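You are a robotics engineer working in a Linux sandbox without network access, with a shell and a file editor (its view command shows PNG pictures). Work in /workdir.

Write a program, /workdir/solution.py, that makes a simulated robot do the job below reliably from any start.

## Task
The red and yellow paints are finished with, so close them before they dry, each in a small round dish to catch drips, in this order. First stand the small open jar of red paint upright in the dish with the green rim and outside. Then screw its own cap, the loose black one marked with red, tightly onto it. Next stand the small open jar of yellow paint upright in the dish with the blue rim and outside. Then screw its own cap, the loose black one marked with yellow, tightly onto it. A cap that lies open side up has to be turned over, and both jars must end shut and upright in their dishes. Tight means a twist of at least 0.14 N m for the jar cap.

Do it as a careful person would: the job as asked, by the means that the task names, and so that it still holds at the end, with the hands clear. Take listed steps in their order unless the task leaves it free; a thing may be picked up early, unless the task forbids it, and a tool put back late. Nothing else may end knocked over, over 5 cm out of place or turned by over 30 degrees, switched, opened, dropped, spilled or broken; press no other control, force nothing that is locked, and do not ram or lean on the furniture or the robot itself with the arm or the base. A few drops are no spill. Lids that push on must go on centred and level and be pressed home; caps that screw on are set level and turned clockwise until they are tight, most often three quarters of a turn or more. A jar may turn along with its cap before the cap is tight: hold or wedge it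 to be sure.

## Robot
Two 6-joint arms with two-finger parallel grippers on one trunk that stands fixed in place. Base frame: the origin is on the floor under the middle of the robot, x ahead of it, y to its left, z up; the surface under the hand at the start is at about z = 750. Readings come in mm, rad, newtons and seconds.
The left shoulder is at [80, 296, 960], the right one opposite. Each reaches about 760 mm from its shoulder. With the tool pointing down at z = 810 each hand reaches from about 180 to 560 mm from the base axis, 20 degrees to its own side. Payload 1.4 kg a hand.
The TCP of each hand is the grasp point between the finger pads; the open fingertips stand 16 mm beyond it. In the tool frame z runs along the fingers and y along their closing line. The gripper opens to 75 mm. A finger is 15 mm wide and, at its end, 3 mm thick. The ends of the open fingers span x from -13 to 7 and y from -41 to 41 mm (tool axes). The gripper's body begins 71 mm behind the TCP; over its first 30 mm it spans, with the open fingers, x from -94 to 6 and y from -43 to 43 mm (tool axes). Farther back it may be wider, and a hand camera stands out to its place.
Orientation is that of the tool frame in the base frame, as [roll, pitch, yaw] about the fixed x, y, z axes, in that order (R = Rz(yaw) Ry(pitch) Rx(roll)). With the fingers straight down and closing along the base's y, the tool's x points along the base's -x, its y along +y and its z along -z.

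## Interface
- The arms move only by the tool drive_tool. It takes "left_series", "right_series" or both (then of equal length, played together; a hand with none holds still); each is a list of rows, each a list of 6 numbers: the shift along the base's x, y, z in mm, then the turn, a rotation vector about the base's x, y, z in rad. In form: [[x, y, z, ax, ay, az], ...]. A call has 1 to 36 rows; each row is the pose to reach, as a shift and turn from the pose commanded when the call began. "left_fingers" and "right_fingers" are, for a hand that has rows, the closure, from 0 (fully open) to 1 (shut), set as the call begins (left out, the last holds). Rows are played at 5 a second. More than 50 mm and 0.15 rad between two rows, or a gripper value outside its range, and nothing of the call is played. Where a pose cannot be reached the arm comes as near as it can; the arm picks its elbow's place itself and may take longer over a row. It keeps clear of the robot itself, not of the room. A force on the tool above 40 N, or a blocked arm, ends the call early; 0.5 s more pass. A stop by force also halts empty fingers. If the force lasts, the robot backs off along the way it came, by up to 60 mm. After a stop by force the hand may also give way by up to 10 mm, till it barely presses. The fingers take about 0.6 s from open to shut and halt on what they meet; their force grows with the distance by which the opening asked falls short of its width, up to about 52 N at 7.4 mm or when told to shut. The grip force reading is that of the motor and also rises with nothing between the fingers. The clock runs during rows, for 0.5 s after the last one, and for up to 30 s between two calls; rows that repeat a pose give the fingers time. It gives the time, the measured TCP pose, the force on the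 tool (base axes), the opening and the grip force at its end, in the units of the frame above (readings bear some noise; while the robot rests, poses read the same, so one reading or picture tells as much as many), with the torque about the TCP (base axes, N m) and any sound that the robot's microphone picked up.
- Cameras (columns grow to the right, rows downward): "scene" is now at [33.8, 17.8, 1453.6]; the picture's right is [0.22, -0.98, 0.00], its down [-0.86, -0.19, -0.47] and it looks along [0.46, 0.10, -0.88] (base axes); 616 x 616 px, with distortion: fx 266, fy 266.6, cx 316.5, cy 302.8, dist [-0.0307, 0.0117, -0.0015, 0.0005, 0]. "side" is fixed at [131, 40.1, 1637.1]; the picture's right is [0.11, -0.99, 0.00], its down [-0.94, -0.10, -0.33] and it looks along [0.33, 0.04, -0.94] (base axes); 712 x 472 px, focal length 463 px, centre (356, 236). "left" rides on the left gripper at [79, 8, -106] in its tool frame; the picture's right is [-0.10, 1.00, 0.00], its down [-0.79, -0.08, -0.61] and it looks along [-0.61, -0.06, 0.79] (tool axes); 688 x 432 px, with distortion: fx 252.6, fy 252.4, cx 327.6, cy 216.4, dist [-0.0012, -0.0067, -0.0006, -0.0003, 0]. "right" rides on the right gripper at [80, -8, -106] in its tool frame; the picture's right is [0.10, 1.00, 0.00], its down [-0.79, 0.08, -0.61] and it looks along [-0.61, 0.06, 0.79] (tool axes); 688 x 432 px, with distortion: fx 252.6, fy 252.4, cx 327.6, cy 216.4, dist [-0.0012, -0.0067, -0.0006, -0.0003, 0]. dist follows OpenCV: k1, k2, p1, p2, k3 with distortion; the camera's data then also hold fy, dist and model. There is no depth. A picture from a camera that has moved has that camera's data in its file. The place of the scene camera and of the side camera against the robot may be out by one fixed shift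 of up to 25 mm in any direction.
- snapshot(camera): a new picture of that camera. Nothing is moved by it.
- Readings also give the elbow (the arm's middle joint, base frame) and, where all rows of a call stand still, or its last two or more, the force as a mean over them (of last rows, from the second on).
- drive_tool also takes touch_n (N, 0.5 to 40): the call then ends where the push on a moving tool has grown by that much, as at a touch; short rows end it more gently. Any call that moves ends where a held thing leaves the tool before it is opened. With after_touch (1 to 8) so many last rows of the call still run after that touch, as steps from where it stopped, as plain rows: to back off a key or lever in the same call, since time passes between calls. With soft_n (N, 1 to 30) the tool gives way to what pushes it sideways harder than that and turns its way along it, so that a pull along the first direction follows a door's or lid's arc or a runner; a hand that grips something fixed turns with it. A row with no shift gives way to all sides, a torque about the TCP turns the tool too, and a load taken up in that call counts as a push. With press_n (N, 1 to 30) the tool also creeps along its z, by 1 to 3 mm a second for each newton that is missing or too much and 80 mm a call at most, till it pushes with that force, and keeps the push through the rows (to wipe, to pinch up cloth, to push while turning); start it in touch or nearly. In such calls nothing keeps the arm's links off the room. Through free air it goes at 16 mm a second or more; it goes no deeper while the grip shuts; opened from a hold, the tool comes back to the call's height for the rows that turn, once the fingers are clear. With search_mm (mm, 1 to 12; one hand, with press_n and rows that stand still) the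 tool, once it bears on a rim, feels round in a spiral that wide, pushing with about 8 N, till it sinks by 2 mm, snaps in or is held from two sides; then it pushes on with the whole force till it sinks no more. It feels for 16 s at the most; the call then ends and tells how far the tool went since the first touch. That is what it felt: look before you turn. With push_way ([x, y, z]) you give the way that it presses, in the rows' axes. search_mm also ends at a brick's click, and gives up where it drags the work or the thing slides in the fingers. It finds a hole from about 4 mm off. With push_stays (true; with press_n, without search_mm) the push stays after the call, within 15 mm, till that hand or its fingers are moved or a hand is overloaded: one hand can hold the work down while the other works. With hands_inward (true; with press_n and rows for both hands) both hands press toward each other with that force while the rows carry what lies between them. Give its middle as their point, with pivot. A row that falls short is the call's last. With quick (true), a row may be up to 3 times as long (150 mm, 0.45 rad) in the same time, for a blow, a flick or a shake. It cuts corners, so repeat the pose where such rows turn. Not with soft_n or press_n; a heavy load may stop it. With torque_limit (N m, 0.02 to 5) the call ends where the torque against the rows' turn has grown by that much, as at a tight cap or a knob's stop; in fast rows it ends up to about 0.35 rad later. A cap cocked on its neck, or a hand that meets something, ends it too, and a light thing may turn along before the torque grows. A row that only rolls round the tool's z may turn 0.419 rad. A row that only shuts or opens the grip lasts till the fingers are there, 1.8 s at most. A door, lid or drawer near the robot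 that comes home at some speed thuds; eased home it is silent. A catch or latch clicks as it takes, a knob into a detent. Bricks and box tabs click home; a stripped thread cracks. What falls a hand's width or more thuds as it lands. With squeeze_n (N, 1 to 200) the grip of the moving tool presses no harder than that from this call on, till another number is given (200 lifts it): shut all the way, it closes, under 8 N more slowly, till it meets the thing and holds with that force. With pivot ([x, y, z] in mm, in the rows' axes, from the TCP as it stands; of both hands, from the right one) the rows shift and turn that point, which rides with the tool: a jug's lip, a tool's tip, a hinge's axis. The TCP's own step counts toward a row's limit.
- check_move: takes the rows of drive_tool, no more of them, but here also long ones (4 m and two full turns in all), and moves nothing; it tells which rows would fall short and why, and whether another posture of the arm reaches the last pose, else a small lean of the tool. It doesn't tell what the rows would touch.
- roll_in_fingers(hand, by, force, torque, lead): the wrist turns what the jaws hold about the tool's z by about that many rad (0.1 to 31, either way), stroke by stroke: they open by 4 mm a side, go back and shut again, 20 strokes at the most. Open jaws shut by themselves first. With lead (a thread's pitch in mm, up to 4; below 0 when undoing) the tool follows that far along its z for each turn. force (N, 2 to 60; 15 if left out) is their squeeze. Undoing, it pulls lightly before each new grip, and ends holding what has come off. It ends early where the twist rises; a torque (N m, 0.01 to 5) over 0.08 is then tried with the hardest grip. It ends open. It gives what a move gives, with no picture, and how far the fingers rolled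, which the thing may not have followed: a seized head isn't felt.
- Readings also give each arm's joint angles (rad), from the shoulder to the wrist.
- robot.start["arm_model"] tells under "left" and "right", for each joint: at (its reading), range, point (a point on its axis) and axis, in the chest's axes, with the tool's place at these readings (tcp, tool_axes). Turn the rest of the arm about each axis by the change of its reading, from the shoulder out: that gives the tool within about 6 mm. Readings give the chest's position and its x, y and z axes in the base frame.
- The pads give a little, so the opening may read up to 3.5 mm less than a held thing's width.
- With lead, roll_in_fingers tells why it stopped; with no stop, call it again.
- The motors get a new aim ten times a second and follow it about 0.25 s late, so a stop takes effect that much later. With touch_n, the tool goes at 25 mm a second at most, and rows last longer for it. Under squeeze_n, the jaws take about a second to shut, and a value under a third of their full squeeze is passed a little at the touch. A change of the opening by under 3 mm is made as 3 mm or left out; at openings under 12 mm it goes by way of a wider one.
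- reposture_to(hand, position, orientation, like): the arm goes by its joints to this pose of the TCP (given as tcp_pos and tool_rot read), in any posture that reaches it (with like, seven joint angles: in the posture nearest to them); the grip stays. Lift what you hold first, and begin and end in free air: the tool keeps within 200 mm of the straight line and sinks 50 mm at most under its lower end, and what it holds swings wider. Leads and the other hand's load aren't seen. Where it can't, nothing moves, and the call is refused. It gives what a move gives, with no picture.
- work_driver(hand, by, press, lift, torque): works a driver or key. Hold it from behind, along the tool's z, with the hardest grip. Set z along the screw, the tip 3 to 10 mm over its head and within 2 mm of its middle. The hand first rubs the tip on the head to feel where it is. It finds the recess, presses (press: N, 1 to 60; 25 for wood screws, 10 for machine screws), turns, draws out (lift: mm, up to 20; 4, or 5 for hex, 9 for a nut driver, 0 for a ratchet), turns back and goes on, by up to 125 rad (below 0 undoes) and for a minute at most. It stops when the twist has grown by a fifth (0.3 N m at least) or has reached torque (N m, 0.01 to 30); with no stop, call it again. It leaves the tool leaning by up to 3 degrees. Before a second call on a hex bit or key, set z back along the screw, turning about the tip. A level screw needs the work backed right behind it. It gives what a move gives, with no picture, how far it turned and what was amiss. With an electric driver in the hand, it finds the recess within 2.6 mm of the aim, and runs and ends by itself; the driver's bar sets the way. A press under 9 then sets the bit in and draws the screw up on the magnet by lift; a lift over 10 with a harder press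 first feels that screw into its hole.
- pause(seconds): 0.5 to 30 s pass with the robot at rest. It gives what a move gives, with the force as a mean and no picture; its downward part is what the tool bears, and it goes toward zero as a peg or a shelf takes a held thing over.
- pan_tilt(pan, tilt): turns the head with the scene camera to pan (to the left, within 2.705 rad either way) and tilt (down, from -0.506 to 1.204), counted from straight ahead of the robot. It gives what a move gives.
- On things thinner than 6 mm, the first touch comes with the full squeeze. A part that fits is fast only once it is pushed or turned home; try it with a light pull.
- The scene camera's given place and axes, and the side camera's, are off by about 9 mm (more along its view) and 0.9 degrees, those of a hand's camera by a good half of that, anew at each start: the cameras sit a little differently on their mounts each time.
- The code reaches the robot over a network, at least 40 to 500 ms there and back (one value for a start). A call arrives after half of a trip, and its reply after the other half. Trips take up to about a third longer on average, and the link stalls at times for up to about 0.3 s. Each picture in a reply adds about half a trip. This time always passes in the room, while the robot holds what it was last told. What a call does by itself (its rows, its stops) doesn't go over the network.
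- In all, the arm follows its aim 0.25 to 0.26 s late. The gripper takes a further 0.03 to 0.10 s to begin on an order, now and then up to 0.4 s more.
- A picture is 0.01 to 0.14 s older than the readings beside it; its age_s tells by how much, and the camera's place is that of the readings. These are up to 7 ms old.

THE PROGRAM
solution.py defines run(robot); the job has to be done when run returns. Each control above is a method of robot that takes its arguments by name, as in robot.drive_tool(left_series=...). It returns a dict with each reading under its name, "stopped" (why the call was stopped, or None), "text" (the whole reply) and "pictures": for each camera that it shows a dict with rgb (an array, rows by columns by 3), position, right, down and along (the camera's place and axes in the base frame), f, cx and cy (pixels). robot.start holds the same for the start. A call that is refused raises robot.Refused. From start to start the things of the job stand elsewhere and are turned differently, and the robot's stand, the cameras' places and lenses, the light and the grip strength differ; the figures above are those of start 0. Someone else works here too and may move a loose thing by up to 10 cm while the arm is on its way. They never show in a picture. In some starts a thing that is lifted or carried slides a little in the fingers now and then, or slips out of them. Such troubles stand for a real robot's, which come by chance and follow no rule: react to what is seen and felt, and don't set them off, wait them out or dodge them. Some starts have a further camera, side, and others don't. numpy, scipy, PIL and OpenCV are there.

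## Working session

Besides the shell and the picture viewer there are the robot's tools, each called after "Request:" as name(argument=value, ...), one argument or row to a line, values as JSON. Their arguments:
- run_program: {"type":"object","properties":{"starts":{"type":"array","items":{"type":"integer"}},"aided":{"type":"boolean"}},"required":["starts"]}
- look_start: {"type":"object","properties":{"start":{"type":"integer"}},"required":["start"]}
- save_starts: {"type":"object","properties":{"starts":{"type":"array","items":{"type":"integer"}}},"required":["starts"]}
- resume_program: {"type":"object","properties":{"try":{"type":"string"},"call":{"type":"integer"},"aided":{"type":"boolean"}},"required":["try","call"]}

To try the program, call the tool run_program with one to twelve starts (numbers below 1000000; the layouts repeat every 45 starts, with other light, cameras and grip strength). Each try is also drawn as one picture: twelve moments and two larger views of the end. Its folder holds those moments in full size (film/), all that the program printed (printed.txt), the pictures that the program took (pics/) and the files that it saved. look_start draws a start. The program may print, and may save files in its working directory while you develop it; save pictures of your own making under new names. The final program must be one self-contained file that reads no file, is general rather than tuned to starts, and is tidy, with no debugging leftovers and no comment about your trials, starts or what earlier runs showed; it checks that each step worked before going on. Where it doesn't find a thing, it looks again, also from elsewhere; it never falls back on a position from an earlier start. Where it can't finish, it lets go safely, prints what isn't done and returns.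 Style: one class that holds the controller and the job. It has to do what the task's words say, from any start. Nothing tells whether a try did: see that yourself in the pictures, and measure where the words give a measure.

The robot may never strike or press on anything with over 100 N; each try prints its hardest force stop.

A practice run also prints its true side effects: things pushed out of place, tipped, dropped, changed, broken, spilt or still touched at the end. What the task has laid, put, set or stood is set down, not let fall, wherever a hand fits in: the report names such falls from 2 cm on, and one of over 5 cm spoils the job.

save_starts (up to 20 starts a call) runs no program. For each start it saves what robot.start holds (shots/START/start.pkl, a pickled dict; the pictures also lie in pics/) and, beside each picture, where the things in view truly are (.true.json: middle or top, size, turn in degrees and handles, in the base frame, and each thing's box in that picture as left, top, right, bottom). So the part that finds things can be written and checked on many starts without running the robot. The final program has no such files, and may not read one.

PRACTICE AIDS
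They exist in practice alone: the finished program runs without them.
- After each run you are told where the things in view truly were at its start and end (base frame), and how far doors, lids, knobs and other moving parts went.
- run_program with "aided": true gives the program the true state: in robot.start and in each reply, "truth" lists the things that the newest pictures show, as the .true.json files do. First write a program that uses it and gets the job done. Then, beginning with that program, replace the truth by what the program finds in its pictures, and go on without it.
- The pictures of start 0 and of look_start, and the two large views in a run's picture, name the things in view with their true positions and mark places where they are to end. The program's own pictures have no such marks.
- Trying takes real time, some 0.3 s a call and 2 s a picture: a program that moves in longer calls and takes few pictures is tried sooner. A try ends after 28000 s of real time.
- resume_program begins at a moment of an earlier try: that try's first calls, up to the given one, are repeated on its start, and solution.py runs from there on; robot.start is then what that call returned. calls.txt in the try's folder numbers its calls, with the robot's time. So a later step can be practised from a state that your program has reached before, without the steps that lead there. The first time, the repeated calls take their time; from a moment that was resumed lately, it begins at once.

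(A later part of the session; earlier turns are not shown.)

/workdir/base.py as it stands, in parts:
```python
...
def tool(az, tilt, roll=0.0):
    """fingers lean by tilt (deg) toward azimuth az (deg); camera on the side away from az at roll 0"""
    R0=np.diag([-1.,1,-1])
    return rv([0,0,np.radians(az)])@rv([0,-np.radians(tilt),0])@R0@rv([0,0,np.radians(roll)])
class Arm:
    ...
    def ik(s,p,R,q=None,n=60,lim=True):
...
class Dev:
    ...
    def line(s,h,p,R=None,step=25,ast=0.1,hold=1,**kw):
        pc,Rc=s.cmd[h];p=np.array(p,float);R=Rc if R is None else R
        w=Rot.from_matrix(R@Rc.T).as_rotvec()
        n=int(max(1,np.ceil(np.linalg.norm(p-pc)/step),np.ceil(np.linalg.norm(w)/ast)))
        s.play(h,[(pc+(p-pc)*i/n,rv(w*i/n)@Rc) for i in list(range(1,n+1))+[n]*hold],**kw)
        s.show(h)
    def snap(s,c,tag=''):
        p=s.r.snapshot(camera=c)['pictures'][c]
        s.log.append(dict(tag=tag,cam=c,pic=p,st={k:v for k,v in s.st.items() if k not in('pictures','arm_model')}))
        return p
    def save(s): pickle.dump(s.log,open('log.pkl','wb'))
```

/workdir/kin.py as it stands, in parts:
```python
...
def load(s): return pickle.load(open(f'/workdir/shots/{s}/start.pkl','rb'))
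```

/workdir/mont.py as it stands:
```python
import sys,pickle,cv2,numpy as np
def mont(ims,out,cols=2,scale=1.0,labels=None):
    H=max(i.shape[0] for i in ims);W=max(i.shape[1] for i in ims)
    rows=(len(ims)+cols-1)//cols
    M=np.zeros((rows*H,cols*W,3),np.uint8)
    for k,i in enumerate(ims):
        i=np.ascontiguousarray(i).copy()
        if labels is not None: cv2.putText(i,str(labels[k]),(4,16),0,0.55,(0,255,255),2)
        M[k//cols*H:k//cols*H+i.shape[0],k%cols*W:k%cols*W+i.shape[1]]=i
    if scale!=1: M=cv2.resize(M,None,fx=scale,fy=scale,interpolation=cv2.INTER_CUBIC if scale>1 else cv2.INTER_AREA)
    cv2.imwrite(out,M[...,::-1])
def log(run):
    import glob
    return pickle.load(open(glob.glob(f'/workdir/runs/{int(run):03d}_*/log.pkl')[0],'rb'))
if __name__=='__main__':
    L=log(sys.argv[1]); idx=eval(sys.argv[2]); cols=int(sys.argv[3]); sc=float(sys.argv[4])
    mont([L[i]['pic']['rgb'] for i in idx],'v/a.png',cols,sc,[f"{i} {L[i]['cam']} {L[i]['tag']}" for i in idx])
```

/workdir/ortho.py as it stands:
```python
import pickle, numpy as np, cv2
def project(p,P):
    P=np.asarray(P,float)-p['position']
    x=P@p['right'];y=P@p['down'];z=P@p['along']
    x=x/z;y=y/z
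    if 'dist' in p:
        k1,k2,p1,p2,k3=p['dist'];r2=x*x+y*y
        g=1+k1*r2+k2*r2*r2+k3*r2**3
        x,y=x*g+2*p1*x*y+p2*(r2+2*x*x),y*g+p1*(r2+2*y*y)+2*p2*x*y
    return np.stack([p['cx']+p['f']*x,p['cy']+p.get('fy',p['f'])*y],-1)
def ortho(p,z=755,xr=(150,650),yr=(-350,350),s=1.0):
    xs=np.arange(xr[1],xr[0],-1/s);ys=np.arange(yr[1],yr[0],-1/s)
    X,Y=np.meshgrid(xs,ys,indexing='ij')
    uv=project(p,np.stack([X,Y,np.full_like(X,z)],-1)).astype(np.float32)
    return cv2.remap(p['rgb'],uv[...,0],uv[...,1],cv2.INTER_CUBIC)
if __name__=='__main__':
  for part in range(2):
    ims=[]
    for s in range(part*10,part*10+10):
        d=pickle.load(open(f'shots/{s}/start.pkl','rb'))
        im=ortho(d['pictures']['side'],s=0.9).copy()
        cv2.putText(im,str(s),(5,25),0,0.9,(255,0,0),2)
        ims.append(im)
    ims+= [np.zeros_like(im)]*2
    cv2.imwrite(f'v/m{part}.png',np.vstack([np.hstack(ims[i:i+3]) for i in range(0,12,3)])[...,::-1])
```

View /workdir/v/a.png

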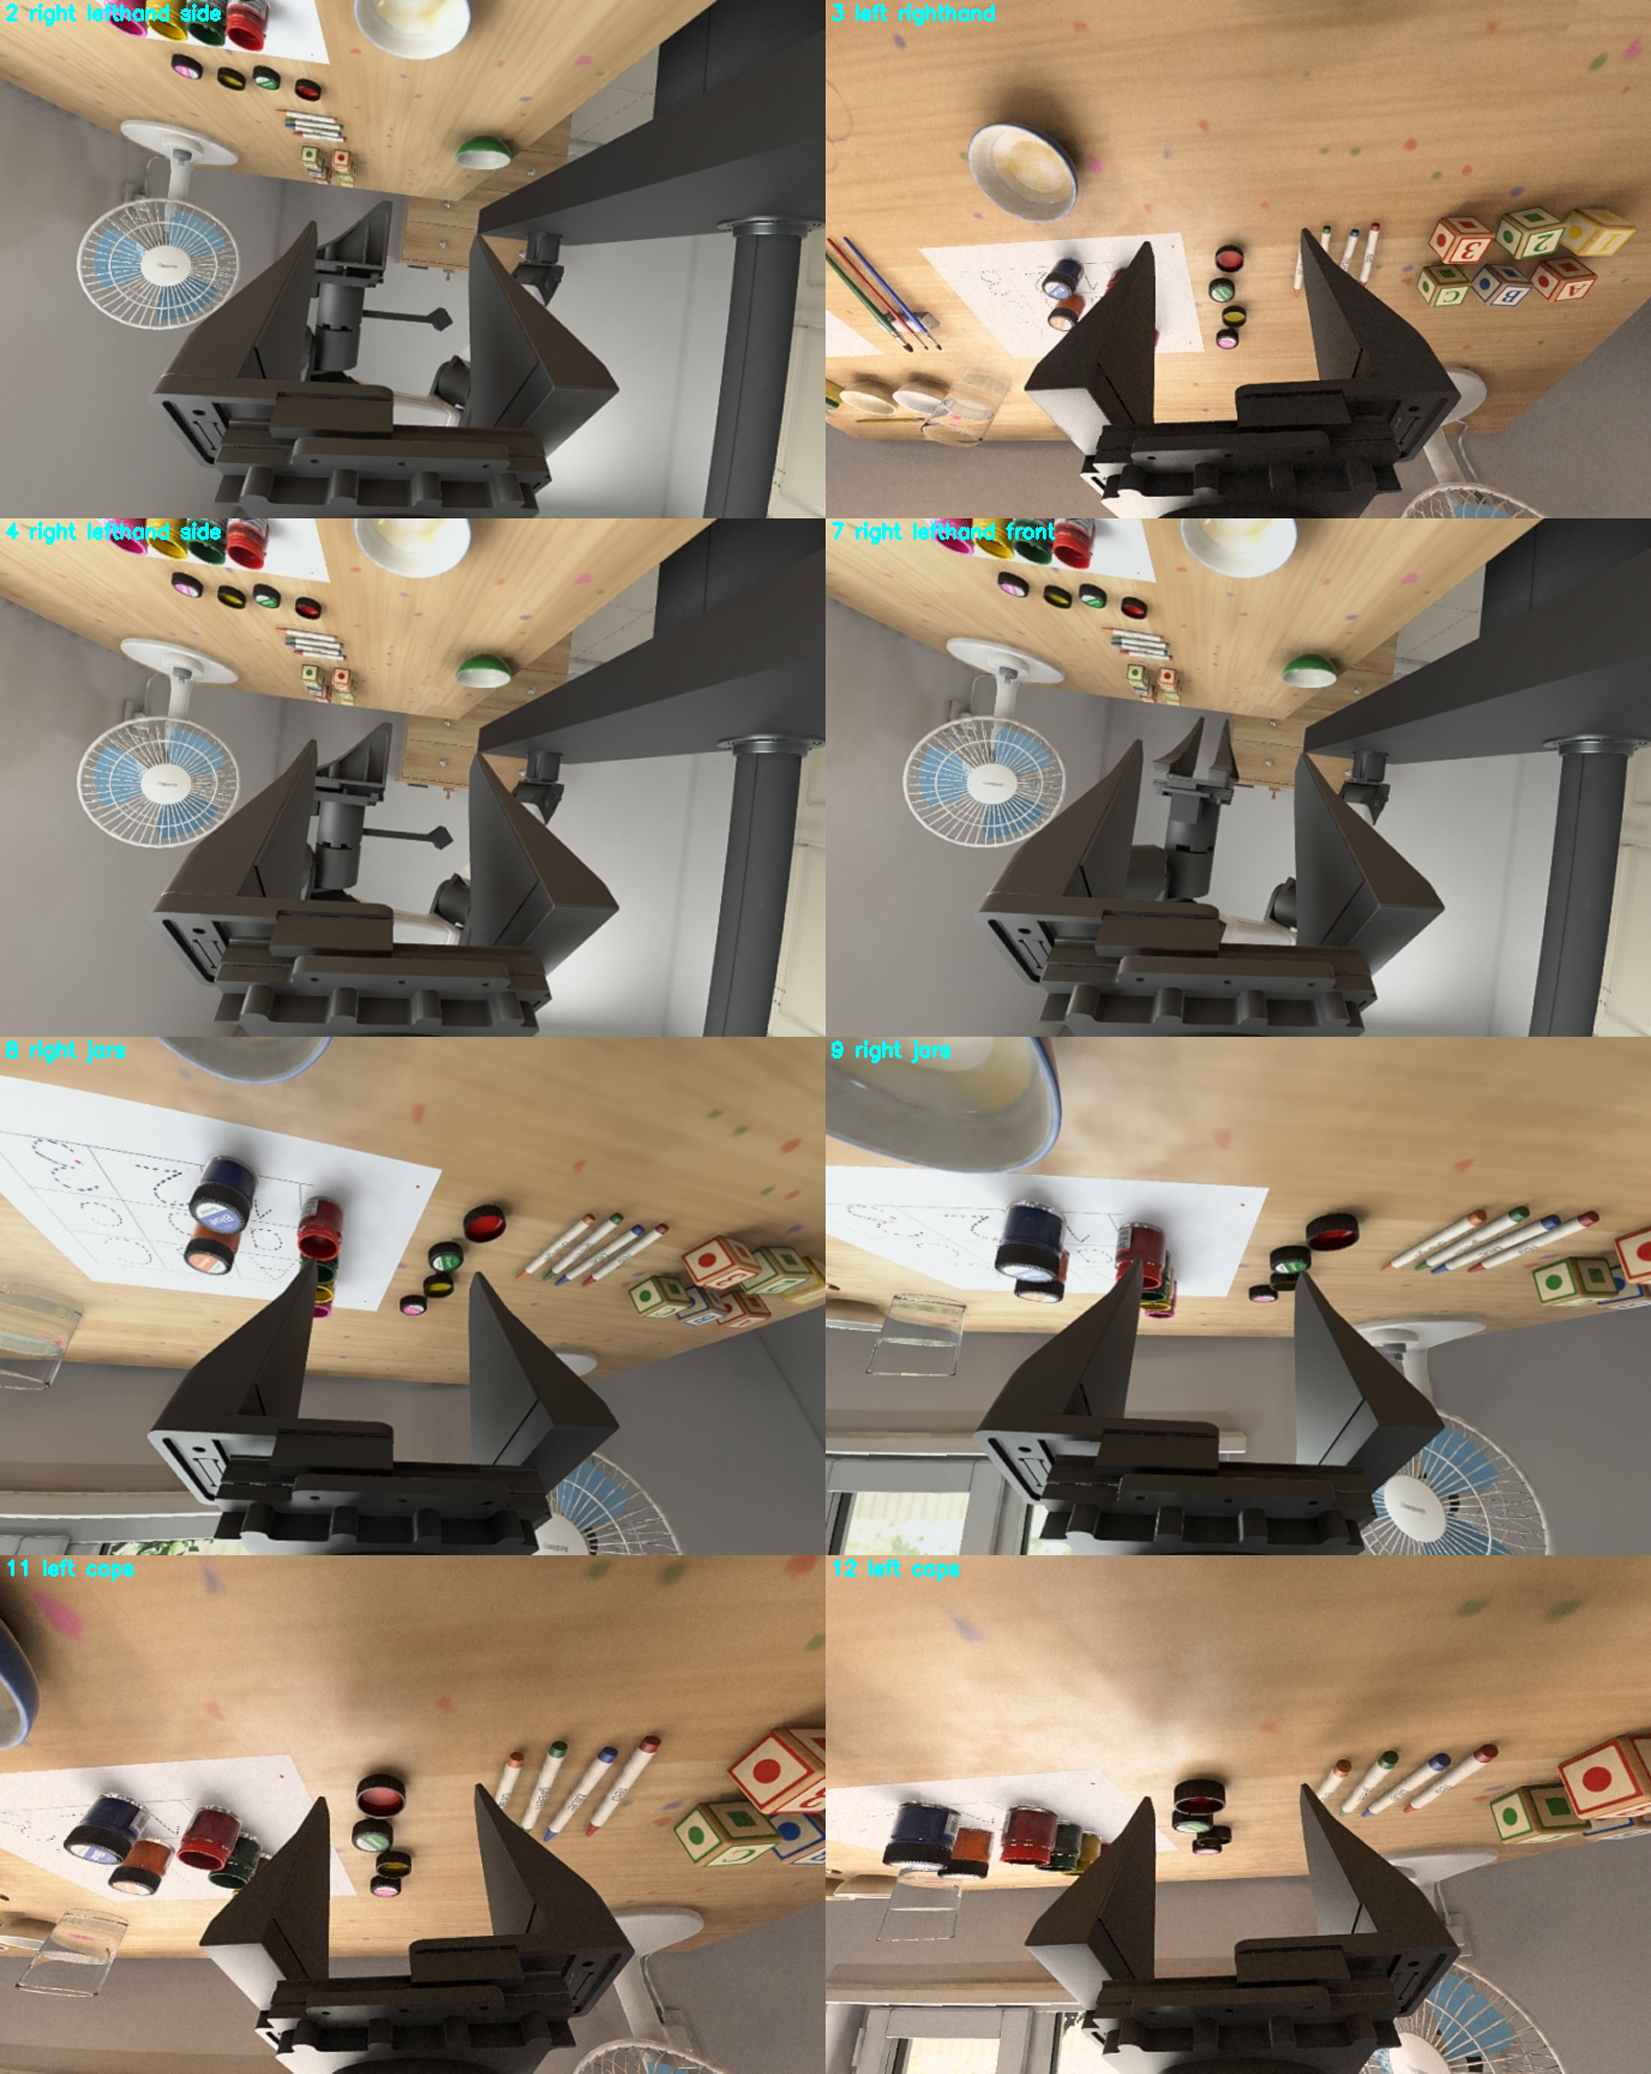

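```bash
cd /workdir; cat > rect.py <<'EOF'
from ortho import *
from mont import *
def rect(p,o,ex,ey,xr,yr,s=4,grid=10):
    xs=np.arange(xr[0],xr[1],1/s);ys=np.arange(yr[1],yr[0],-1/s)
    X,Y=np.meshgrid(xs,ys)
    uv=project(p,np.array(o)+X[...,None]*np.array(ex)+Y[...,None]*np.array(ey)).astype(np.float32)
    im=cv2.remap(p['rgb'],uv[...,0],uv[...,1],cv2.INTER_CUBIC)
    im=(255*(im/255.)**0.7).astype(np.uint8)
    if grid:
      for x in range(int(np.ceil(xr[0]/grid))*grid,xr[1],grid):
        for y in range(int(np.ceil(yr[0]/grid))*grid,yr[1],grid):
            cv2.circle(im,(int((x-xr[0])*s),int((yr[1]-y)*s)),3 if x==0 and y==0 else 2 if x%50==0 and y%50==0 else 1,(255,0,0) if x%50==0 or y%50==0 else (0,255,255),-1)
    return im
EOF
python3 - <<'EOF'
from rect import *
L=log(4)
a=rect(L[4]['pic'],L[4]['st']['left_tcp_pos'],[1,0,0],[0,0,1],(-120,110),(-30,190))
b=rect(L[7]['pic'],np.array(L[7]['st']['left_tcp_pos'])+[0,-40,0],[1,0,0],[0,0,1],(-110,110),(-30,190))
c=cv2.resize(L[9]['pic']['rgb'][120:250,120:460][::-1,::-1],None,fx=2.7,fy=2.7,interpolation=cv2.INTER_CUBIC)
e=cv2.resize(L[12]['pic']['rgb'][170:300,30:370][::-1,::-1],None,fx=2.7,fy=2.7,interpolation=cv2.INTER_CUBIC)
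c=np.vstack([c,e])
mont([a,b,c,cv2.resize(L[0]['pic']['rgb'][150:450,150:450],None,fx=2.9,fy=2.9,interpolation=cv2.INTER_CUBIC)],'v/a.png')
EOF
```

```text
(no output)
```

View /workdir/v/a.png

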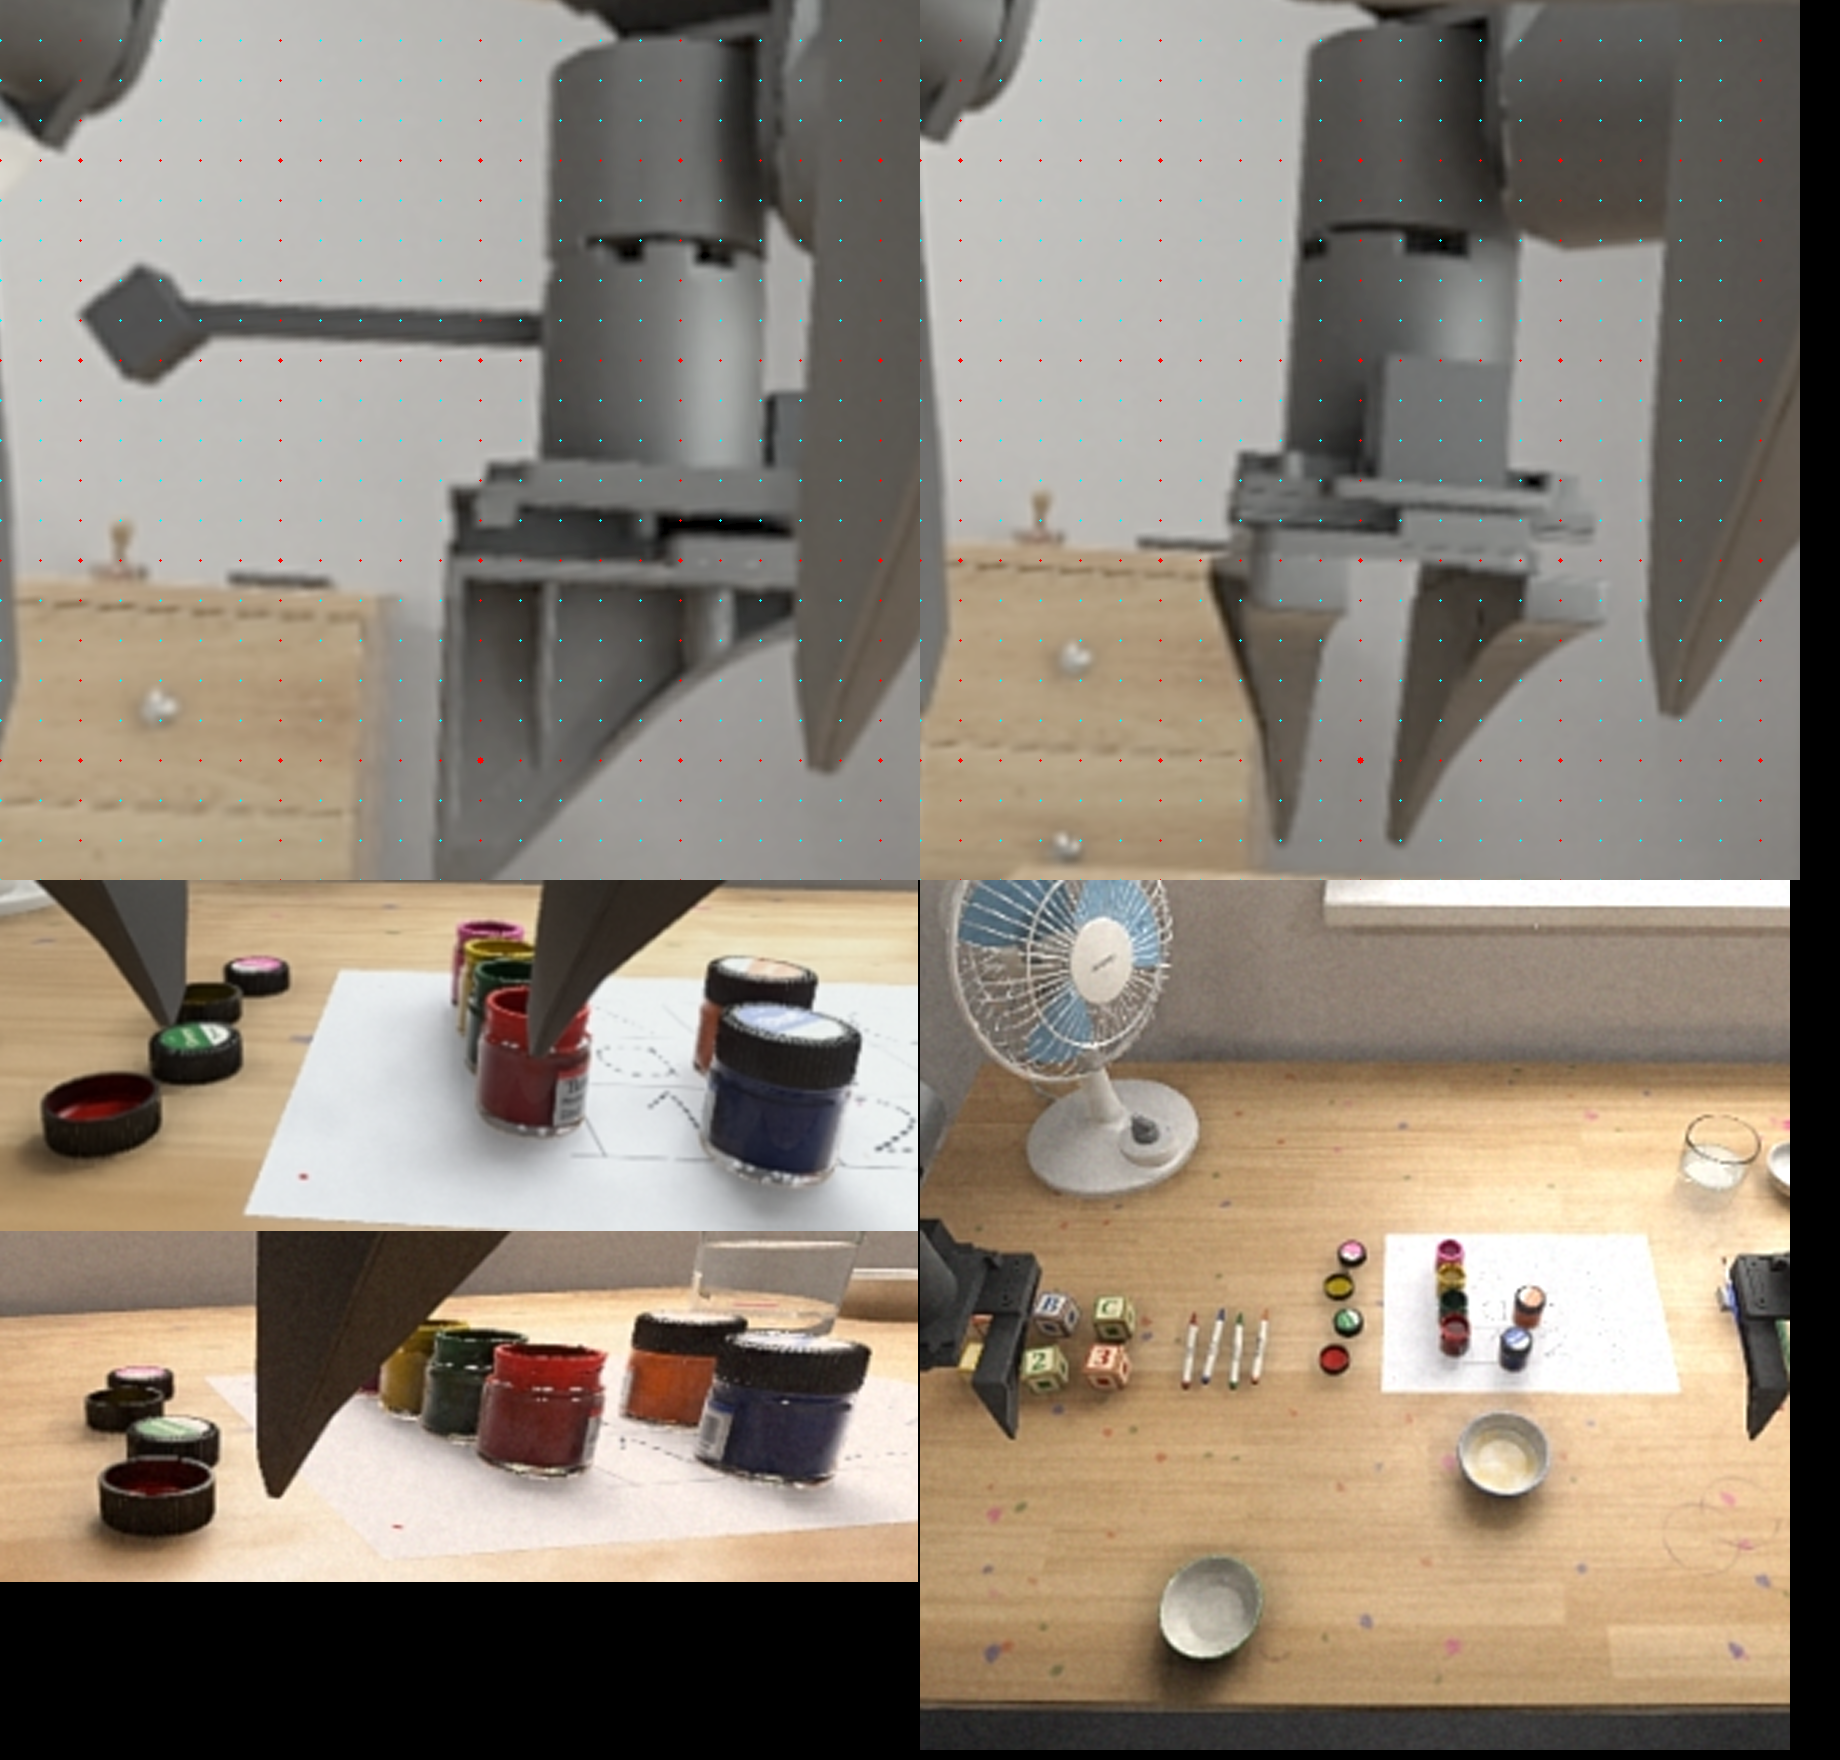

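```bash
cd /workdir; cat > e2.py <<'EOF'
def run(robot):
    d=Dev(robot)
    d.line('left',[250,400,980],tool(0,0))
    d.line('right',[250,-400,980],tool(0,0))
    d.st=robot.pan_tilt(pan=0,tilt=1.05)
    d.snap('scene','over');d.snap('side','over')
    rng=np.random.default_rng(1)
    for h,sg in(('left',1),('right',-1)):
        n=0
        d.line(h,[330,sg*200,950],tool(0,0))
        d.snap(h,'cal')
        while n<22:
            p=np.array([rng.uniform(300,620),sg*rng.uniform(-60,220),rng.uniform(850,930)])
            az=np.degrees(np.arctan2(p[1]-sg*300,p[0]-60))
            if p[0]<470 and rng.random()<0.7: R=tool(az+rng.uniform(-80,80),rng.uniform(-5,5))
            else: R=tool(az+rng.uniform(-30,30),rng.uniform(10,45))
            q,e,m=d.arm[h].ik(p,R,d.q(h))
            if e>1 or m<0.1: continue
            d.line(h,p,R,hold=2);d.snap(h,'cal');n+=1
        d.line(h,[330,sg*200,950],tool(0,0))
        d.line(h,[250,sg*400,980],tool(0,0))
    d.save()
EOF
cat base.py e2.py > solution.py
```

```text
(no output)
```

Request:
run_program(
  starts=[0,10],
)

```text
start 0: the program ran to its end; ended at 164 s after 101 calls; force stops 0; side effects: none; picture: runs/005_start0/film.png
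truly, at the start (base frame, mm): 
truly, at the end (base frame, mm): paint jar middle [587.0, -16.0, 768.0], turned -90.0 degrees; mixing dish middle [322.0, 179.0, 765.0], turned 91.0 degrees; paint jar middle [653.0, -14.0, 768.0], turned -90.0 degrees; mixing dish middle [336.0, -50.0, 765.0], turned 176.0 degrees; number block middle [545.0, 392.0, 767.0], turned -78.0 degrees; number block middle [549.0, 454.0, 767.0], turned -95.0 degrees; number block middle [549.0, 330.0, 767.0], turned -93.0 degrees; letter block middle [610.0, 460.0, 767.0], turned -83.0 degrees; letter block middle [614.0, 398.0, 767.0], turned -99.0 degrees; fine brush middle [601.0, -335.0, 759.0], turned 0.0 degrees; letter block middle [610.0, 336.0, 767.0], turned -86.0 degrees; crayon middle [580.0, 255.0, 754.0], turned 3.0 degrees; thick brush middle [601.0, -357.0, 761.0], turned 0.0 degrees; round brush middle [601.0, -313.0, 760.0], turned 0.0 degrees; crayon middle [586.0, 231.0, 754.0], turned -4.0 degrees; crayon middle [580.0, 207.0, 754.0], turned 2.0 degrees
69] F [-5.0, -0.7, -0.9] [0.01, -0.06, -0.02] w 75.0 0.0 None
 t104.8 right [ 571.8 -111.4  914. ] err [ 0.11 -1.81 -0.48] [-0.21 -0.24 -0.65] F [-6.5, -3.5, -2.6] [-0.02, -0.02, -0.03] w 75.0 0.1 None
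 t108.4 right [341.5  -1.1 891. ] err [ 0.66  1.2  -3.96] [ 0.01  0.49 -0.3 ] F [2.6, 3.2, 0.1] [0.04, 0.03, -0.05] w 75.0 0.0 None
 t113.1 right [ 573.  -142.9  902.1] err [-2.61  2.16  3.95] [ 0.07 -0.01  0.29] F [-5.4, -1.6, -0.8] [0.0, -0.03, 0.05] w 75.0 0.0 None
 t116.0 right [497.   48.  868.3] err [ 1.29 -2.51  3.36] [ 0.12 -0.47 -0.44] F [-6.2, -4.7, -0.5] [0.01, -0.04, -0.05] w 75.0 0.2 None
 t120.6 right [ 353.  -206.6  859.8] err [ 2.26 -0.03 -2.55] [-0.3   0.23  0.25] F [3.7, 1.5, -0.8] [-0.01, -0.02, 0.03] w 75.0 0.1 None
 t123.8 right [389.5  20.3 856.2] err [ 1.08 -2.14  2.52] [ 0.2  -0.74 -0.35] F [-5.0, -5.0, 0.1] [-0.03, -0.07, 0.01] w 75.0 0.1 None
 t127.0 right [ 445.1 -208.7  923.5] err [ 0.77 -0.66 -2.83] [-0.39  0.38 -0.34] F [4.9, 1.1, -0.1] [-0.01, 0.04, -0.05] w 75.0 0.1 None
 t130.0 right [493.4 -13.1 873.7] err [ 1.55 -0.2   2.55] [ 0.33 -0.29  0.14] F [-9.2, -6.1, -2.3] [0.05, 0.0, 0.03] w 75.0 0.1 None
 t132.4 right [ 535.1 -121.4  891.1] err [-2.    0.79 -7.42] [-0.24  0.83  0.45] F [0.9, 0.5, -1.5] [0.03, 0.02, 0.03] w 75.0 0.1 None
 t135.2 right [370.3 -57.1 882.5] err [ 1.03 -1.   -4.56] [-0.58  0.2  -0.55] F [2.1, 1.7, -0.1] [0.0, -0.05, -0.06] w 75.0 0.0 None
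 t138.2 right [563.1  43.5 859.7] err [-1.29  0.82  2.26] [-0.01 -0.55 -0.43] F [-11.5, -6.8, -1.5] [0.02, -0.08, -0.04] w 75.0 0.1 None
 t143.1 right [ 327.8 -198.4  897.9] err [ 1.55  1.11 -1.89] [-0.19  0.09  0.39] F [2.6, 0.8, 0.0] [-0.02, -0.02, 0.02] w 75.0 0.0 None
 t148.7 right [ 330.9 -117.7  900.3] err [ 1.43 -0.81  0.99] [-0.01 -0.09 -0.39] F [1.7, -0.4, 1.0] [-0.02, 0.01, -0.02] w 75.0 0.2 None
 t152.7 right [ 319.9 -209.8  901.1] err [-1.08  0.25 -0.56] [-0.22  0.3   0.07] F [2.4, 1.5, 0.3] [-0.04, 0.01, 0.0] w 75.0 0.0 None
 t156.1 right [323.   13.  875.7] err [ 2.07 -0.46  3.53] [ 0.16 -0.53 -0.19] F [-3.2, -5.1, -0.6] [0.02, -0.06, -0.02] w 75.0 0.1 None
 t159.1 right [422.6 -96.6 898.2] err [-0.79  0.34 -1.43] [-0.1   0.27  0.41] F [-2.4, -0.1, -2.2] [0.02, -0.05, 0.02] w 75.0 0.0 None
 t161.3 right [ 332.5 -199.7  947.4] err [ 2.5  0.3 -2.6] [-0.32  0.17  0.09] F [5.2, 1.7, 0.6] [-0.04, -0.01, 0.02] w 75.0 0.2 None
 t163.9 right [ 248.3 -400.   977.5] err [-1.7  0.  -2.5] [ 0.02  0.97 -0.09] F [1.0, 1.0, -2.5] [-0.07, -0.01, -0.05] w 75.0 0.1 None

start 10: the program ran to its end; ended at 157 s after 101 calls; force stops 0; side effects: none; picture: runs/005_start10/film.png
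truly, at the start (base frame, mm): 
truly, at the end (base frame, mm): paint jar middle [537.0, -66.0, 768.0], turned -90.0 degrees; mixing dish middle [260.0, 142.0, 765.0], turned -162.0 degrees; paint jar middle [603.0, -65.0, 768.0], turned -90.0 degrees; mixing dish middle [400.0, -106.0, 765.0], turned 37.0 degrees; number block middle [499.0, 404.0, 767.0], turned -95.0 degrees; number block middle [495.0, 342.0, 767.0], turned -78.0 degrees; number block middle [499.0, 280.0, 767.0], turned -93.0 degrees; fine brush middle [551.0, -385.0, 759.0], turned 0.0 degrees; letter block middle [560.0, 410.0, 767.0], turned -83.0 degrees; round brush middle [551.0, -363.0, 760.0], turned 0.0 degrees; thick brush middle [551.0, -407.0, 761.0], turned 0.0 degrees; letter block middle [564.0, 348.0, 767.0], turned -99.0 degrees; letter block middle [560.0, 286.0, 767.0], turned -86.0 degrees; brush rest middle [595.0, -385.0, 758.0], turned -90.0 degrees; crayon middle [530.0, 205.0, 754.0], turned 3.0 degrees; crayon middle [536.0, 181.0, 754.0], turned -4.0 degrees
5  1.16] [ 0.25 -0.34  0.52] F [-3.5, -1.0, 1.5] [0.03, 0.04, 0.08] w 75.0 0.0 None
 t100.2 right [ 571.3 -114.4  906.9] err [-0.39 -4.81 -7.58] [-0.49  0.85 -0.65] F [10.8, 5.1, 1.5] [-0.05, 0.07, -0.09] w 75.0 0.1 None
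 t103.6 right [340.2  -2.4 891.1] err [-0.64 -0.1  -3.86] [-0.09  0.32 -0.48] F [-1.2, 1.2, -0.8] [0.04, 0.03, 0.0] w 75.0 0.1 None
 t108.0 right [ 572.5 -143.5  899.5] err [-3.11  1.56  1.35] [0.1  0.22 0.44] F [-3.1, -1.7, -1.0] [0.01, 0.04, 0.05] w 75.0 0.0 None
 t110.9 right [497.4  50.1 868.5] err [ 1.69 -0.41  3.56] [ 0.35 -0.73 -0.47] F [-5.0, -4.7, -0.3] [-0.03, -0.04, -0.04] w 75.0 0.0 None
 t115.3 right [ 352.1 -207.2  860.5] err [ 1.36 -0.63 -1.85] [-0.23  0.04  0.43] F [2.1, 1.2, -0.1] [-0.03, -0.06, 0.07] w 75.0 0.0 None
 t118.4 right [390.6  20.2 857.7] err [ 2.18 -2.24  4.02] [-0.   -0.43 -0.35] F [-4.6, -4.2, -0.2] [0.0, 0.0, -0.05] w 75.0 0.2 None
 t121.4 right [ 445.3 -209.3  924.7] err [ 0.97 -1.26 -1.63] [-0.24  0.38 -0.4 ] F [4.2, 0.8, 0.2] [-0.05, 0.03, -0.06] w 75.0 0.1 None
 t124.3 right [491. -15. 869.] err [-0.85 -2.1  -2.15] [0.04 0.15 0.34] F [6.9, 5.0, 1.2] [-0.01, 0.04, 0.08] w 75.0 0.0 None
 t126.5 right [ 535.9 -120.2  893.3] err [-1.2   1.99 -5.22] [-0.12  0.53  0.35] F [5.7, 2.7, 0.8] [0.02, 0.03, 0.03] w 75.0 0.0 None
 t129.2 right [371.8 -56.5 884. ] err [ 2.53 -0.4  -3.06] [-0.15  0.09 -0.49] F [2.2, 1.4, -0.3] [-0.05, -0.07, -0.05] w 75.0 0.1 None
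 t132.0 right [564.2  42.1 856.5] err [-0.19 -0.58 -0.94] [-0.32 -0.02 -0.31] F [7.9, 5.5, 0.2] [-0.04, 0.01, -0.08] w 75.0 0.1 None
 t136.8 right [ 326.5 -199.9  897.6] err [ 0.25 -0.39 -2.19] [-0.12  0.18  0.44] F [4.0, 0.8, 0.6] [0.01, 0.02, 0.03] w 75.0 0.0 None
 t142.3 right [ 329.3 -118.8  899.8] err [-0.17 -1.91  0.49] [-0.29  0.   -0.39] F [-2.4, -1.1, -0.3] [-0.02, 0.01, -0.06] w 75.0 0.0 None
 t146.1 right [ 321.  -209.1  901.3] err [ 0.02  0.95 -0.36] [-0.13  0.32  0.6 ] F [2.4, 0.5, 2.4] [-0.05, 0.08, 0.06] w 75.0 0.0 None
 t149.4 right [321.8  10.9 874.1] err [ 0.87 -2.56  1.93] [ 0.26 -0.59 -0.71] F [-3.6, -4.9, 0.2] [-0.03, -0.04, 0.0] w 75.0 0.0 None
 t152.2 right [422.1 -96.  893.1] err [-1.29  0.94 -6.53] [-0.29  0.82  0.41] F [-0.7, -0.4, -1.9] [0.05, 0.01, 0.03] w 75.0 0.1 None
 t154.3 right [ 333.2 -198.7  948.5] err [ 3.2  1.3 -1.5] [-0.32 -0.    0.09] F [6.8, 2.7, 1.5] [-0.1, 0.01, 0.04] w 75.0 0.2 None
 t156.9 right [ 249.8 -401.3  976.7] err [-0.2 -1.3 -3.3] [-0.38  0.8  -0.2 ] F [0.3, 0.9, -0.8] [-0.06, -0.03, -0.04] w 75.0 0.1 None
```

```bash
cd /workdir; ls runs
```

```text
002_start1
003_start0
004_start10
005_start0
005_start10
```

```bash
cd /workdir; cat > e3.py <<'EOF'
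def run(robot):
    import json
    d=Dev(robot); d.show=lambda *a,**k:None
    out=[robot.start.get('truth')]
    d.line('left',[250,400,980],tool(0,0))
    d.line('right',[250,-400,980],tool(0,0))
    out.append(d.st.get('truth'))
    out.append(robot.snapshot(camera='scene').get('truth'))
    d.line('left',[500,100,880],tool(0,10))
    out.append(robot.snapshot(camera='left').get('truth'))
    json.dump(out,open('truth.json','w'))
EOF
cat base.py e3.py > solution.py
```

```text
(no output)
```

Request:
run_program(
  starts=[0],
  aided=true,
)

```text
start 0: the program ran to its end; ended at 11 s after 5 calls; force stops 0; side effects: none; picture: runs/006_start0/film.png
truly, at the start (base frame, mm): 
truly, at the end (base frame, mm):
```

```bash
cd /workdir; python3 -c "
import json
o=json.load(open('runs/006_start0/truth.json'))
print([len(x) if x is not None else None for x in o])
for x in o[2:]:
  for t in x[:7]: print(t)
  print([t.get('name') for t in x])
"; ls runs/006_start0/pics
```

```text
[0, 16, 16, 0]
{'name': 'paint jar', 'centre': [587.0, -16.0, 768.0], 'size': [32.0, 32.0, 36.0], 'yaw': -90.0, 'tilt': 0, 'foot_top_z': [750.0, 786.0]}
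{'name': 'mixing dish', 'centre': [322.0, 179.0, 765.0], 'size': [85.0, 83.0, 30.0], 'yaw': 91.0, 'tilt': 0, 'foot_top_z': [750.0, 780.0]}
{'name': 'paint jar', 'centre': [653.0, -14.0, 768.0], 'size': [32.0, 32.0, 36.0], 'yaw': -90.0, 'tilt': 0, 'foot_top_z': [750.0, 786.0]}
{'name': 'mixing dish', 'centre': [336.0, -50.0, 765.0], 'size': [85.0, 83.0, 30.0], 'yaw': 176.0, 'tilt': 0, 'foot_top_z': [750.0, 780.0]}
{'name': 'number block', 'centre': [545.0, 392.0, 767.0], 'size': [34.0, 34.0, 34.0], 'yaw': -78.0, 'tilt': 0, 'foot_top_z': [750.0, 784.0]}
{'name': 'number block', 'centre': [549.0, 454.0, 767.0], 'size': [34.0, 34.0, 34.0], 'yaw': -95.0, 'tilt': 0, 'foot_top_z': [750.0, 784.0]}
{'name': 'number block', 'centre': [549.0, 330.0, 767.0], 'size': [34.0, 34.0, 34.0], 'yaw': -93.0, 'tilt': 0, 'foot_top_z': [750.0, 784.0]}
['paint jar', 'mixing dish', 'paint jar', 'mixing dish', 'number block', 'number block', 'number block', 'letter block', 'letter block', 'letter block', 'fine brush', 'crayon', 'thick brush', 'round brush', 'crayon', 'crayon']
[]
000_left.json
000_left.png
000_right.json
000_right.png
000_scene.json
000_scene.png
000_side.json
000_side.png
004_scene.json
004_scene.png
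006_left.json
006_left.png
```

```bash
cd /workdir; cat >> mont.py <<'EOF'
EOF
sed -i "s#def log(run):#def log(run,st='*'):#; s#{int(run):03d}_\*/log.pkl#{int(run):03d}_start{st}/log.pkl#" mont.py
python3 - <<'EOF'
from rect import *
L=log(5,0)
def feat(im,s):
    l=np.log(im.astype(np.float32)+8)
    f=np.dstack([0.35*l.mean(2),l[...,0]-l[...,1],0.6*(l[...,1]-l[...,2])])
    f=cv2.GaussianBlur(f,(0,0),1.8*s)-cv2.GaussianBlur(f,(0,0),7*s)
    return f
ims=[]
for i in (0,2,5):
    o=ortho(L[i]['pic'],z=750,xr=(200,800),yr=(-300,450),s=0.8)
    ims+= [o,np.clip(128+feat(o,0.8)*2500,0,255).astype(np.uint8)]
mont(ims[::2]+ims[1::2],'v/a.png',3)
EOF
```

```text
(no output)
```

View /workdir/v/a.png

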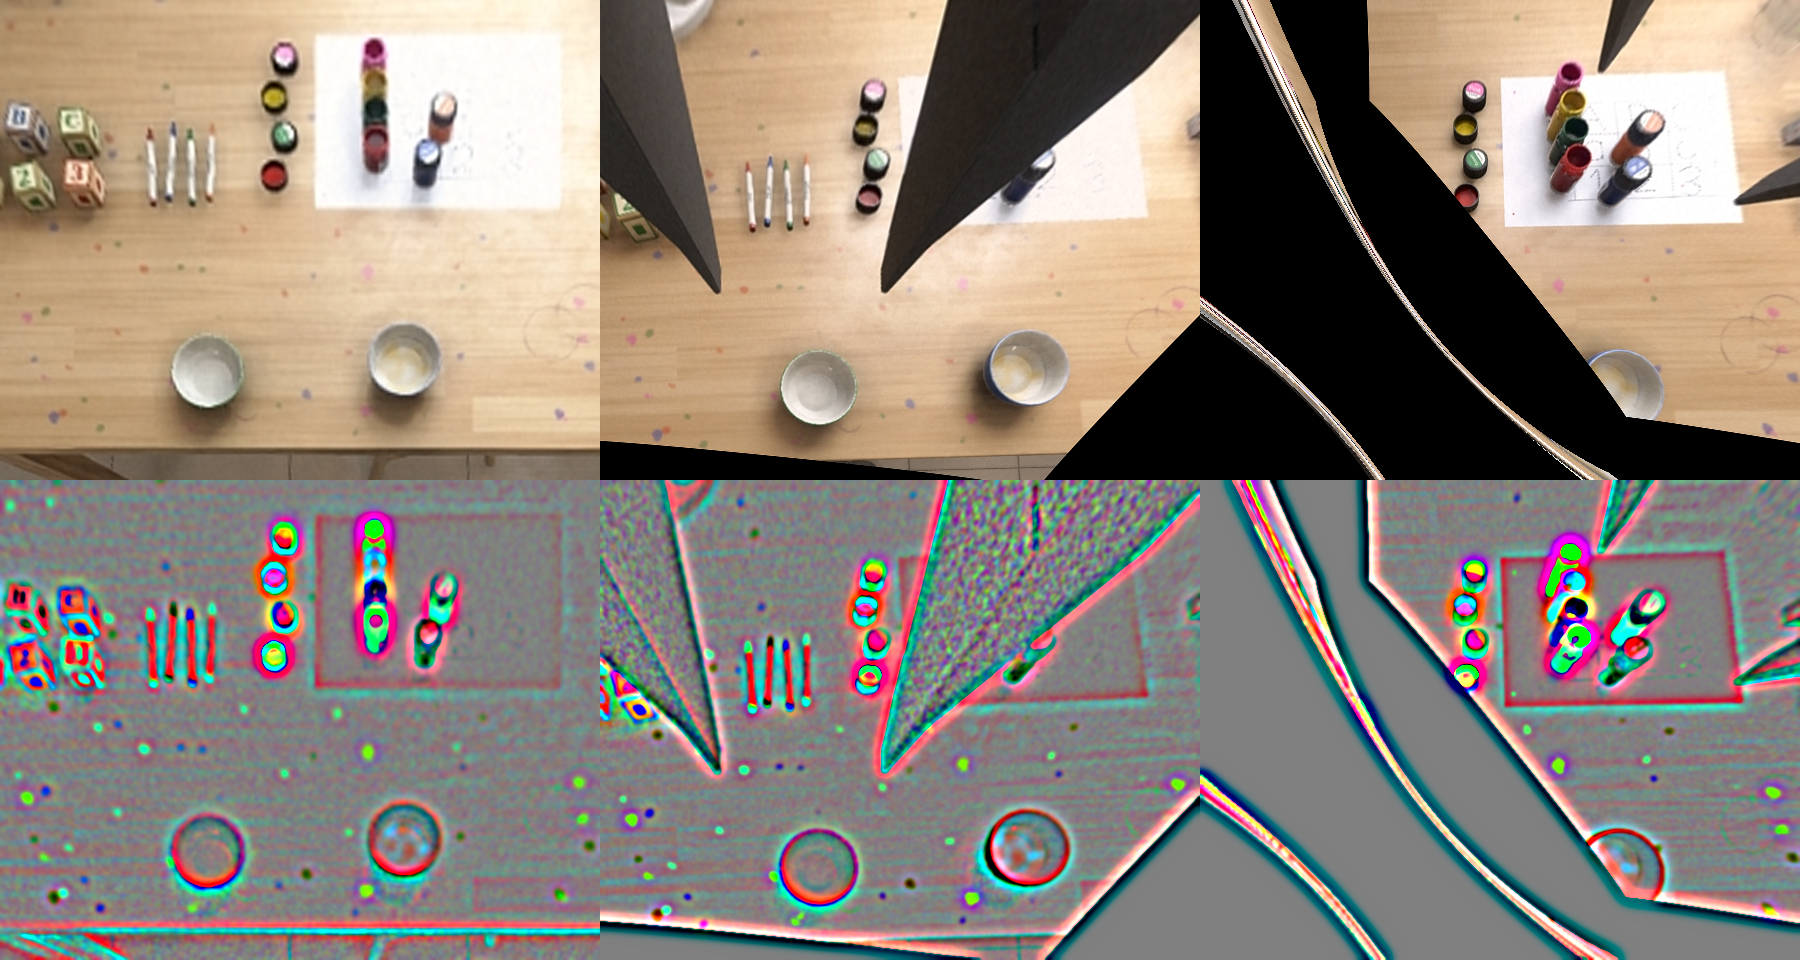

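```bash
cd /workdir; cat > spots.py <<'EOF'
import numpy as np, cv2
from scipy.spatial.transform import Rotation as Rot
from scipy.optimize import least_squares
from scipy import ndimage
def rv(v): return Rot.from_rotvec(v).as_matrix()
class View:
    def __init__(s,pic):
        s.rgb=pic['rgb']; s.p=np.array(pic['position'],float)
        s.R=Rot.from_matrix(np.array([pic['right'],pic['down'],pic['along']]).T).as_matrix()
        s.K=np.array([[pic['f'],0,pic['cx']],[0,pic.get('fy',pic['f']),pic['cy']],[0,0,1.]])
        s.dist=np.array(pic.get('dist',np.zeros(5)),float)
    def project(s,P):
        c=(np.asarray(P,float)-s.p)@s.R
        z=np.maximum(c[...,2],1e-3)
        x=c[...,0]/z;y=c[...,1]/z
        k1,k2,p1,p2,k3=s.dist;r2=np.minimum(x*x+y*y,3.5)
        g=1+k1*r2+k2*r2*r2+k3*r2**3
        x,y=x*g+2*p1*x*y+p2*(r2+2*x*x),y*g+p1*(r2+2*y*y)+2*p2*x*y
        return np.stack([s.K[0,2]+s.K[0,0]*x,s.K[1,2]+s.K[1,1]*y],-1)
    def rays(s,uv):
        n=cv2.undistortPoints(np.asarray(uv,float).reshape(-1,1,2),s.K,s.dist).reshape(-1,2)
        r=np.c_[n,np.ones(len(n))]
        return r/np.linalg.norm(r,axis=1)[:,None]
def hit(p,d,z=750.): return p+d*((z-p[2])/np.minimum(d[...,2:3],-1e-3))
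X0,X1,Y0,Y1=120,900,-520,520
def find_spots(v,dbg=False):
    X,Y=np.meshgrid(np.arange(X0,X1,1.),np.arange(Y0,Y1,1.),indexing='ij')
    P=np.dstack([X,Y,np.full_like(X,750)])
    uv=v.project(P).astype(np.float32)
    H,W=v.rgb.shape[:2]
    d=P-v.p; rng=np.linalg.norm(d,axis=2)
    c=d@v.R[:,2]
    foot=c*c/(v.K[0,0]*np.abs(d[...,2])+1e-6)
    ok=(uv[...,0]>1)&(uv[...,0]<W-2)&(uv[...,1]>1)&(uv[...,1]<H-2)&(c>10)&(foot<4.5)&(-d[...,2]/rng>0.25)
    im=cv2.remap(cv2.GaussianBlur(v.rgb.astype(np.float32),(0,0),0.6),uv[...,0],uv[...,1],cv2.INTER_LINEAR)
    l=np.log(im+8)
    f=np.dstack([l[...,0]-l[...,1],0.6*(l[...,1]-l[...,2]),0.25*l.mean(2)])
    f=cv2.GaussianBlur(f,(0,0),1.5)
    small=np.clip(f[::3,::3]*400+[80,80,-330],0,255).astype(np.uint8)
    # background
    sm=f[::3,::3]
    bg=np.dstack([cv2.medianBlur(cv2.medianBlur(np.ascontiguousarray(sm[...,k]),5)[::2,::2].copy(),5) for k in range(3)])
    bg=cv2.resize(cv2.GaussianBlur(bg,(0,0),0.6),None,fx=6,fy=6,interpolation=cv2.INTER_LINEAR)
    bg=cv2.warpAffine(bg,np.float32([[1,0,-2.5],[0,1,-2.5]]),(f.shape[1],f.shape[0]),borderMode=cv2.BORDER_REPLICATE)
    dev=f-bg
    mag=np.linalg.norm(dev,axis=2); ch=np.linalg.norm(dev[...,:2],axis=2)
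    peak=(ch==cv2.dilate(ch,np.ones((9,9))))&(ch>0.03)&(ch<0.45)&(cv2.erode(ok.astype(np.uint8),np.ones((25,25)),borderValue=0)>0)&(bg[...,2]>0.25*np.log(60))
    gy,gx=np.mgrid[-12:13,-12:13]; rr=np.hypot(gx,gy)
    out=[]
    for i,j in zip(*np.nonzero(peak)):
        D=dev[i-12:i+13,j-12:j+13]; u=D[12,12,:2]/ch[i,j]
        w=D[...,:2]@u/ch[i,j]
        lab,_=ndimage.label(w>0.5); m=lab==lab[12,12]
        if rr[m].max()>11.5 or m.sum()<8: continue
        ring=~ndimage.binary_dilation(m,iterations=4)&ndimage.binary_dilation(m,iterations=7)
        M=mag[i-12:i+13,j-12:j+13]
        if np.percentile(M[ring],85)>min(0.035,0.55*ch[i,j]) or M[m].max()>2*ch[i,j]+0.02: continue
        ww=np.minimum(w-0.5,0.3)*m
        ci,cj=(ww*gy).sum()/ww.sum(),(ww*gx).sum()/ww.sum()
        out.append([X0+i+ci,Y0+j+cj,np.arctan2(u[1],u[0]),ch[i,j],np.sqrt(m.sum()),foot[i,j]])
    out=np.array(out).reshape(-1,6)
    rays=np.c_[out[:,:2],np.full(len(out),750.)]-v.p
    rays=rays@v.R/np.linalg.norm(rays,axis=1)[:,None]
    if dbg:
        o=(im*ok[...,None]).astype(np.uint8).copy()
        for x,y,*_ in out: cv2.circle(o,(int(y-Y0),int(x-X0)),12,(255,0,0),1)
        return out,rays,o[::-1,::-1]
    return out,rays
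EOF
python3 - <<'EOF'
from spots import *
from mont import *
import time
L=log(5,0)
ims=[]
for i in (0,2,5,30):
    t=time.time();o,r,im=find_spots(View(L[i]['pic']),True);print(len(o),time.time()-t)
    ims.append(im)
mont(ims,'v/a.png',2,0.8)
EOF
```

```text
39 0.3093864917755127
42 0.16164469718933105
21 0.15327668190002441
29 0.150970458984375
```

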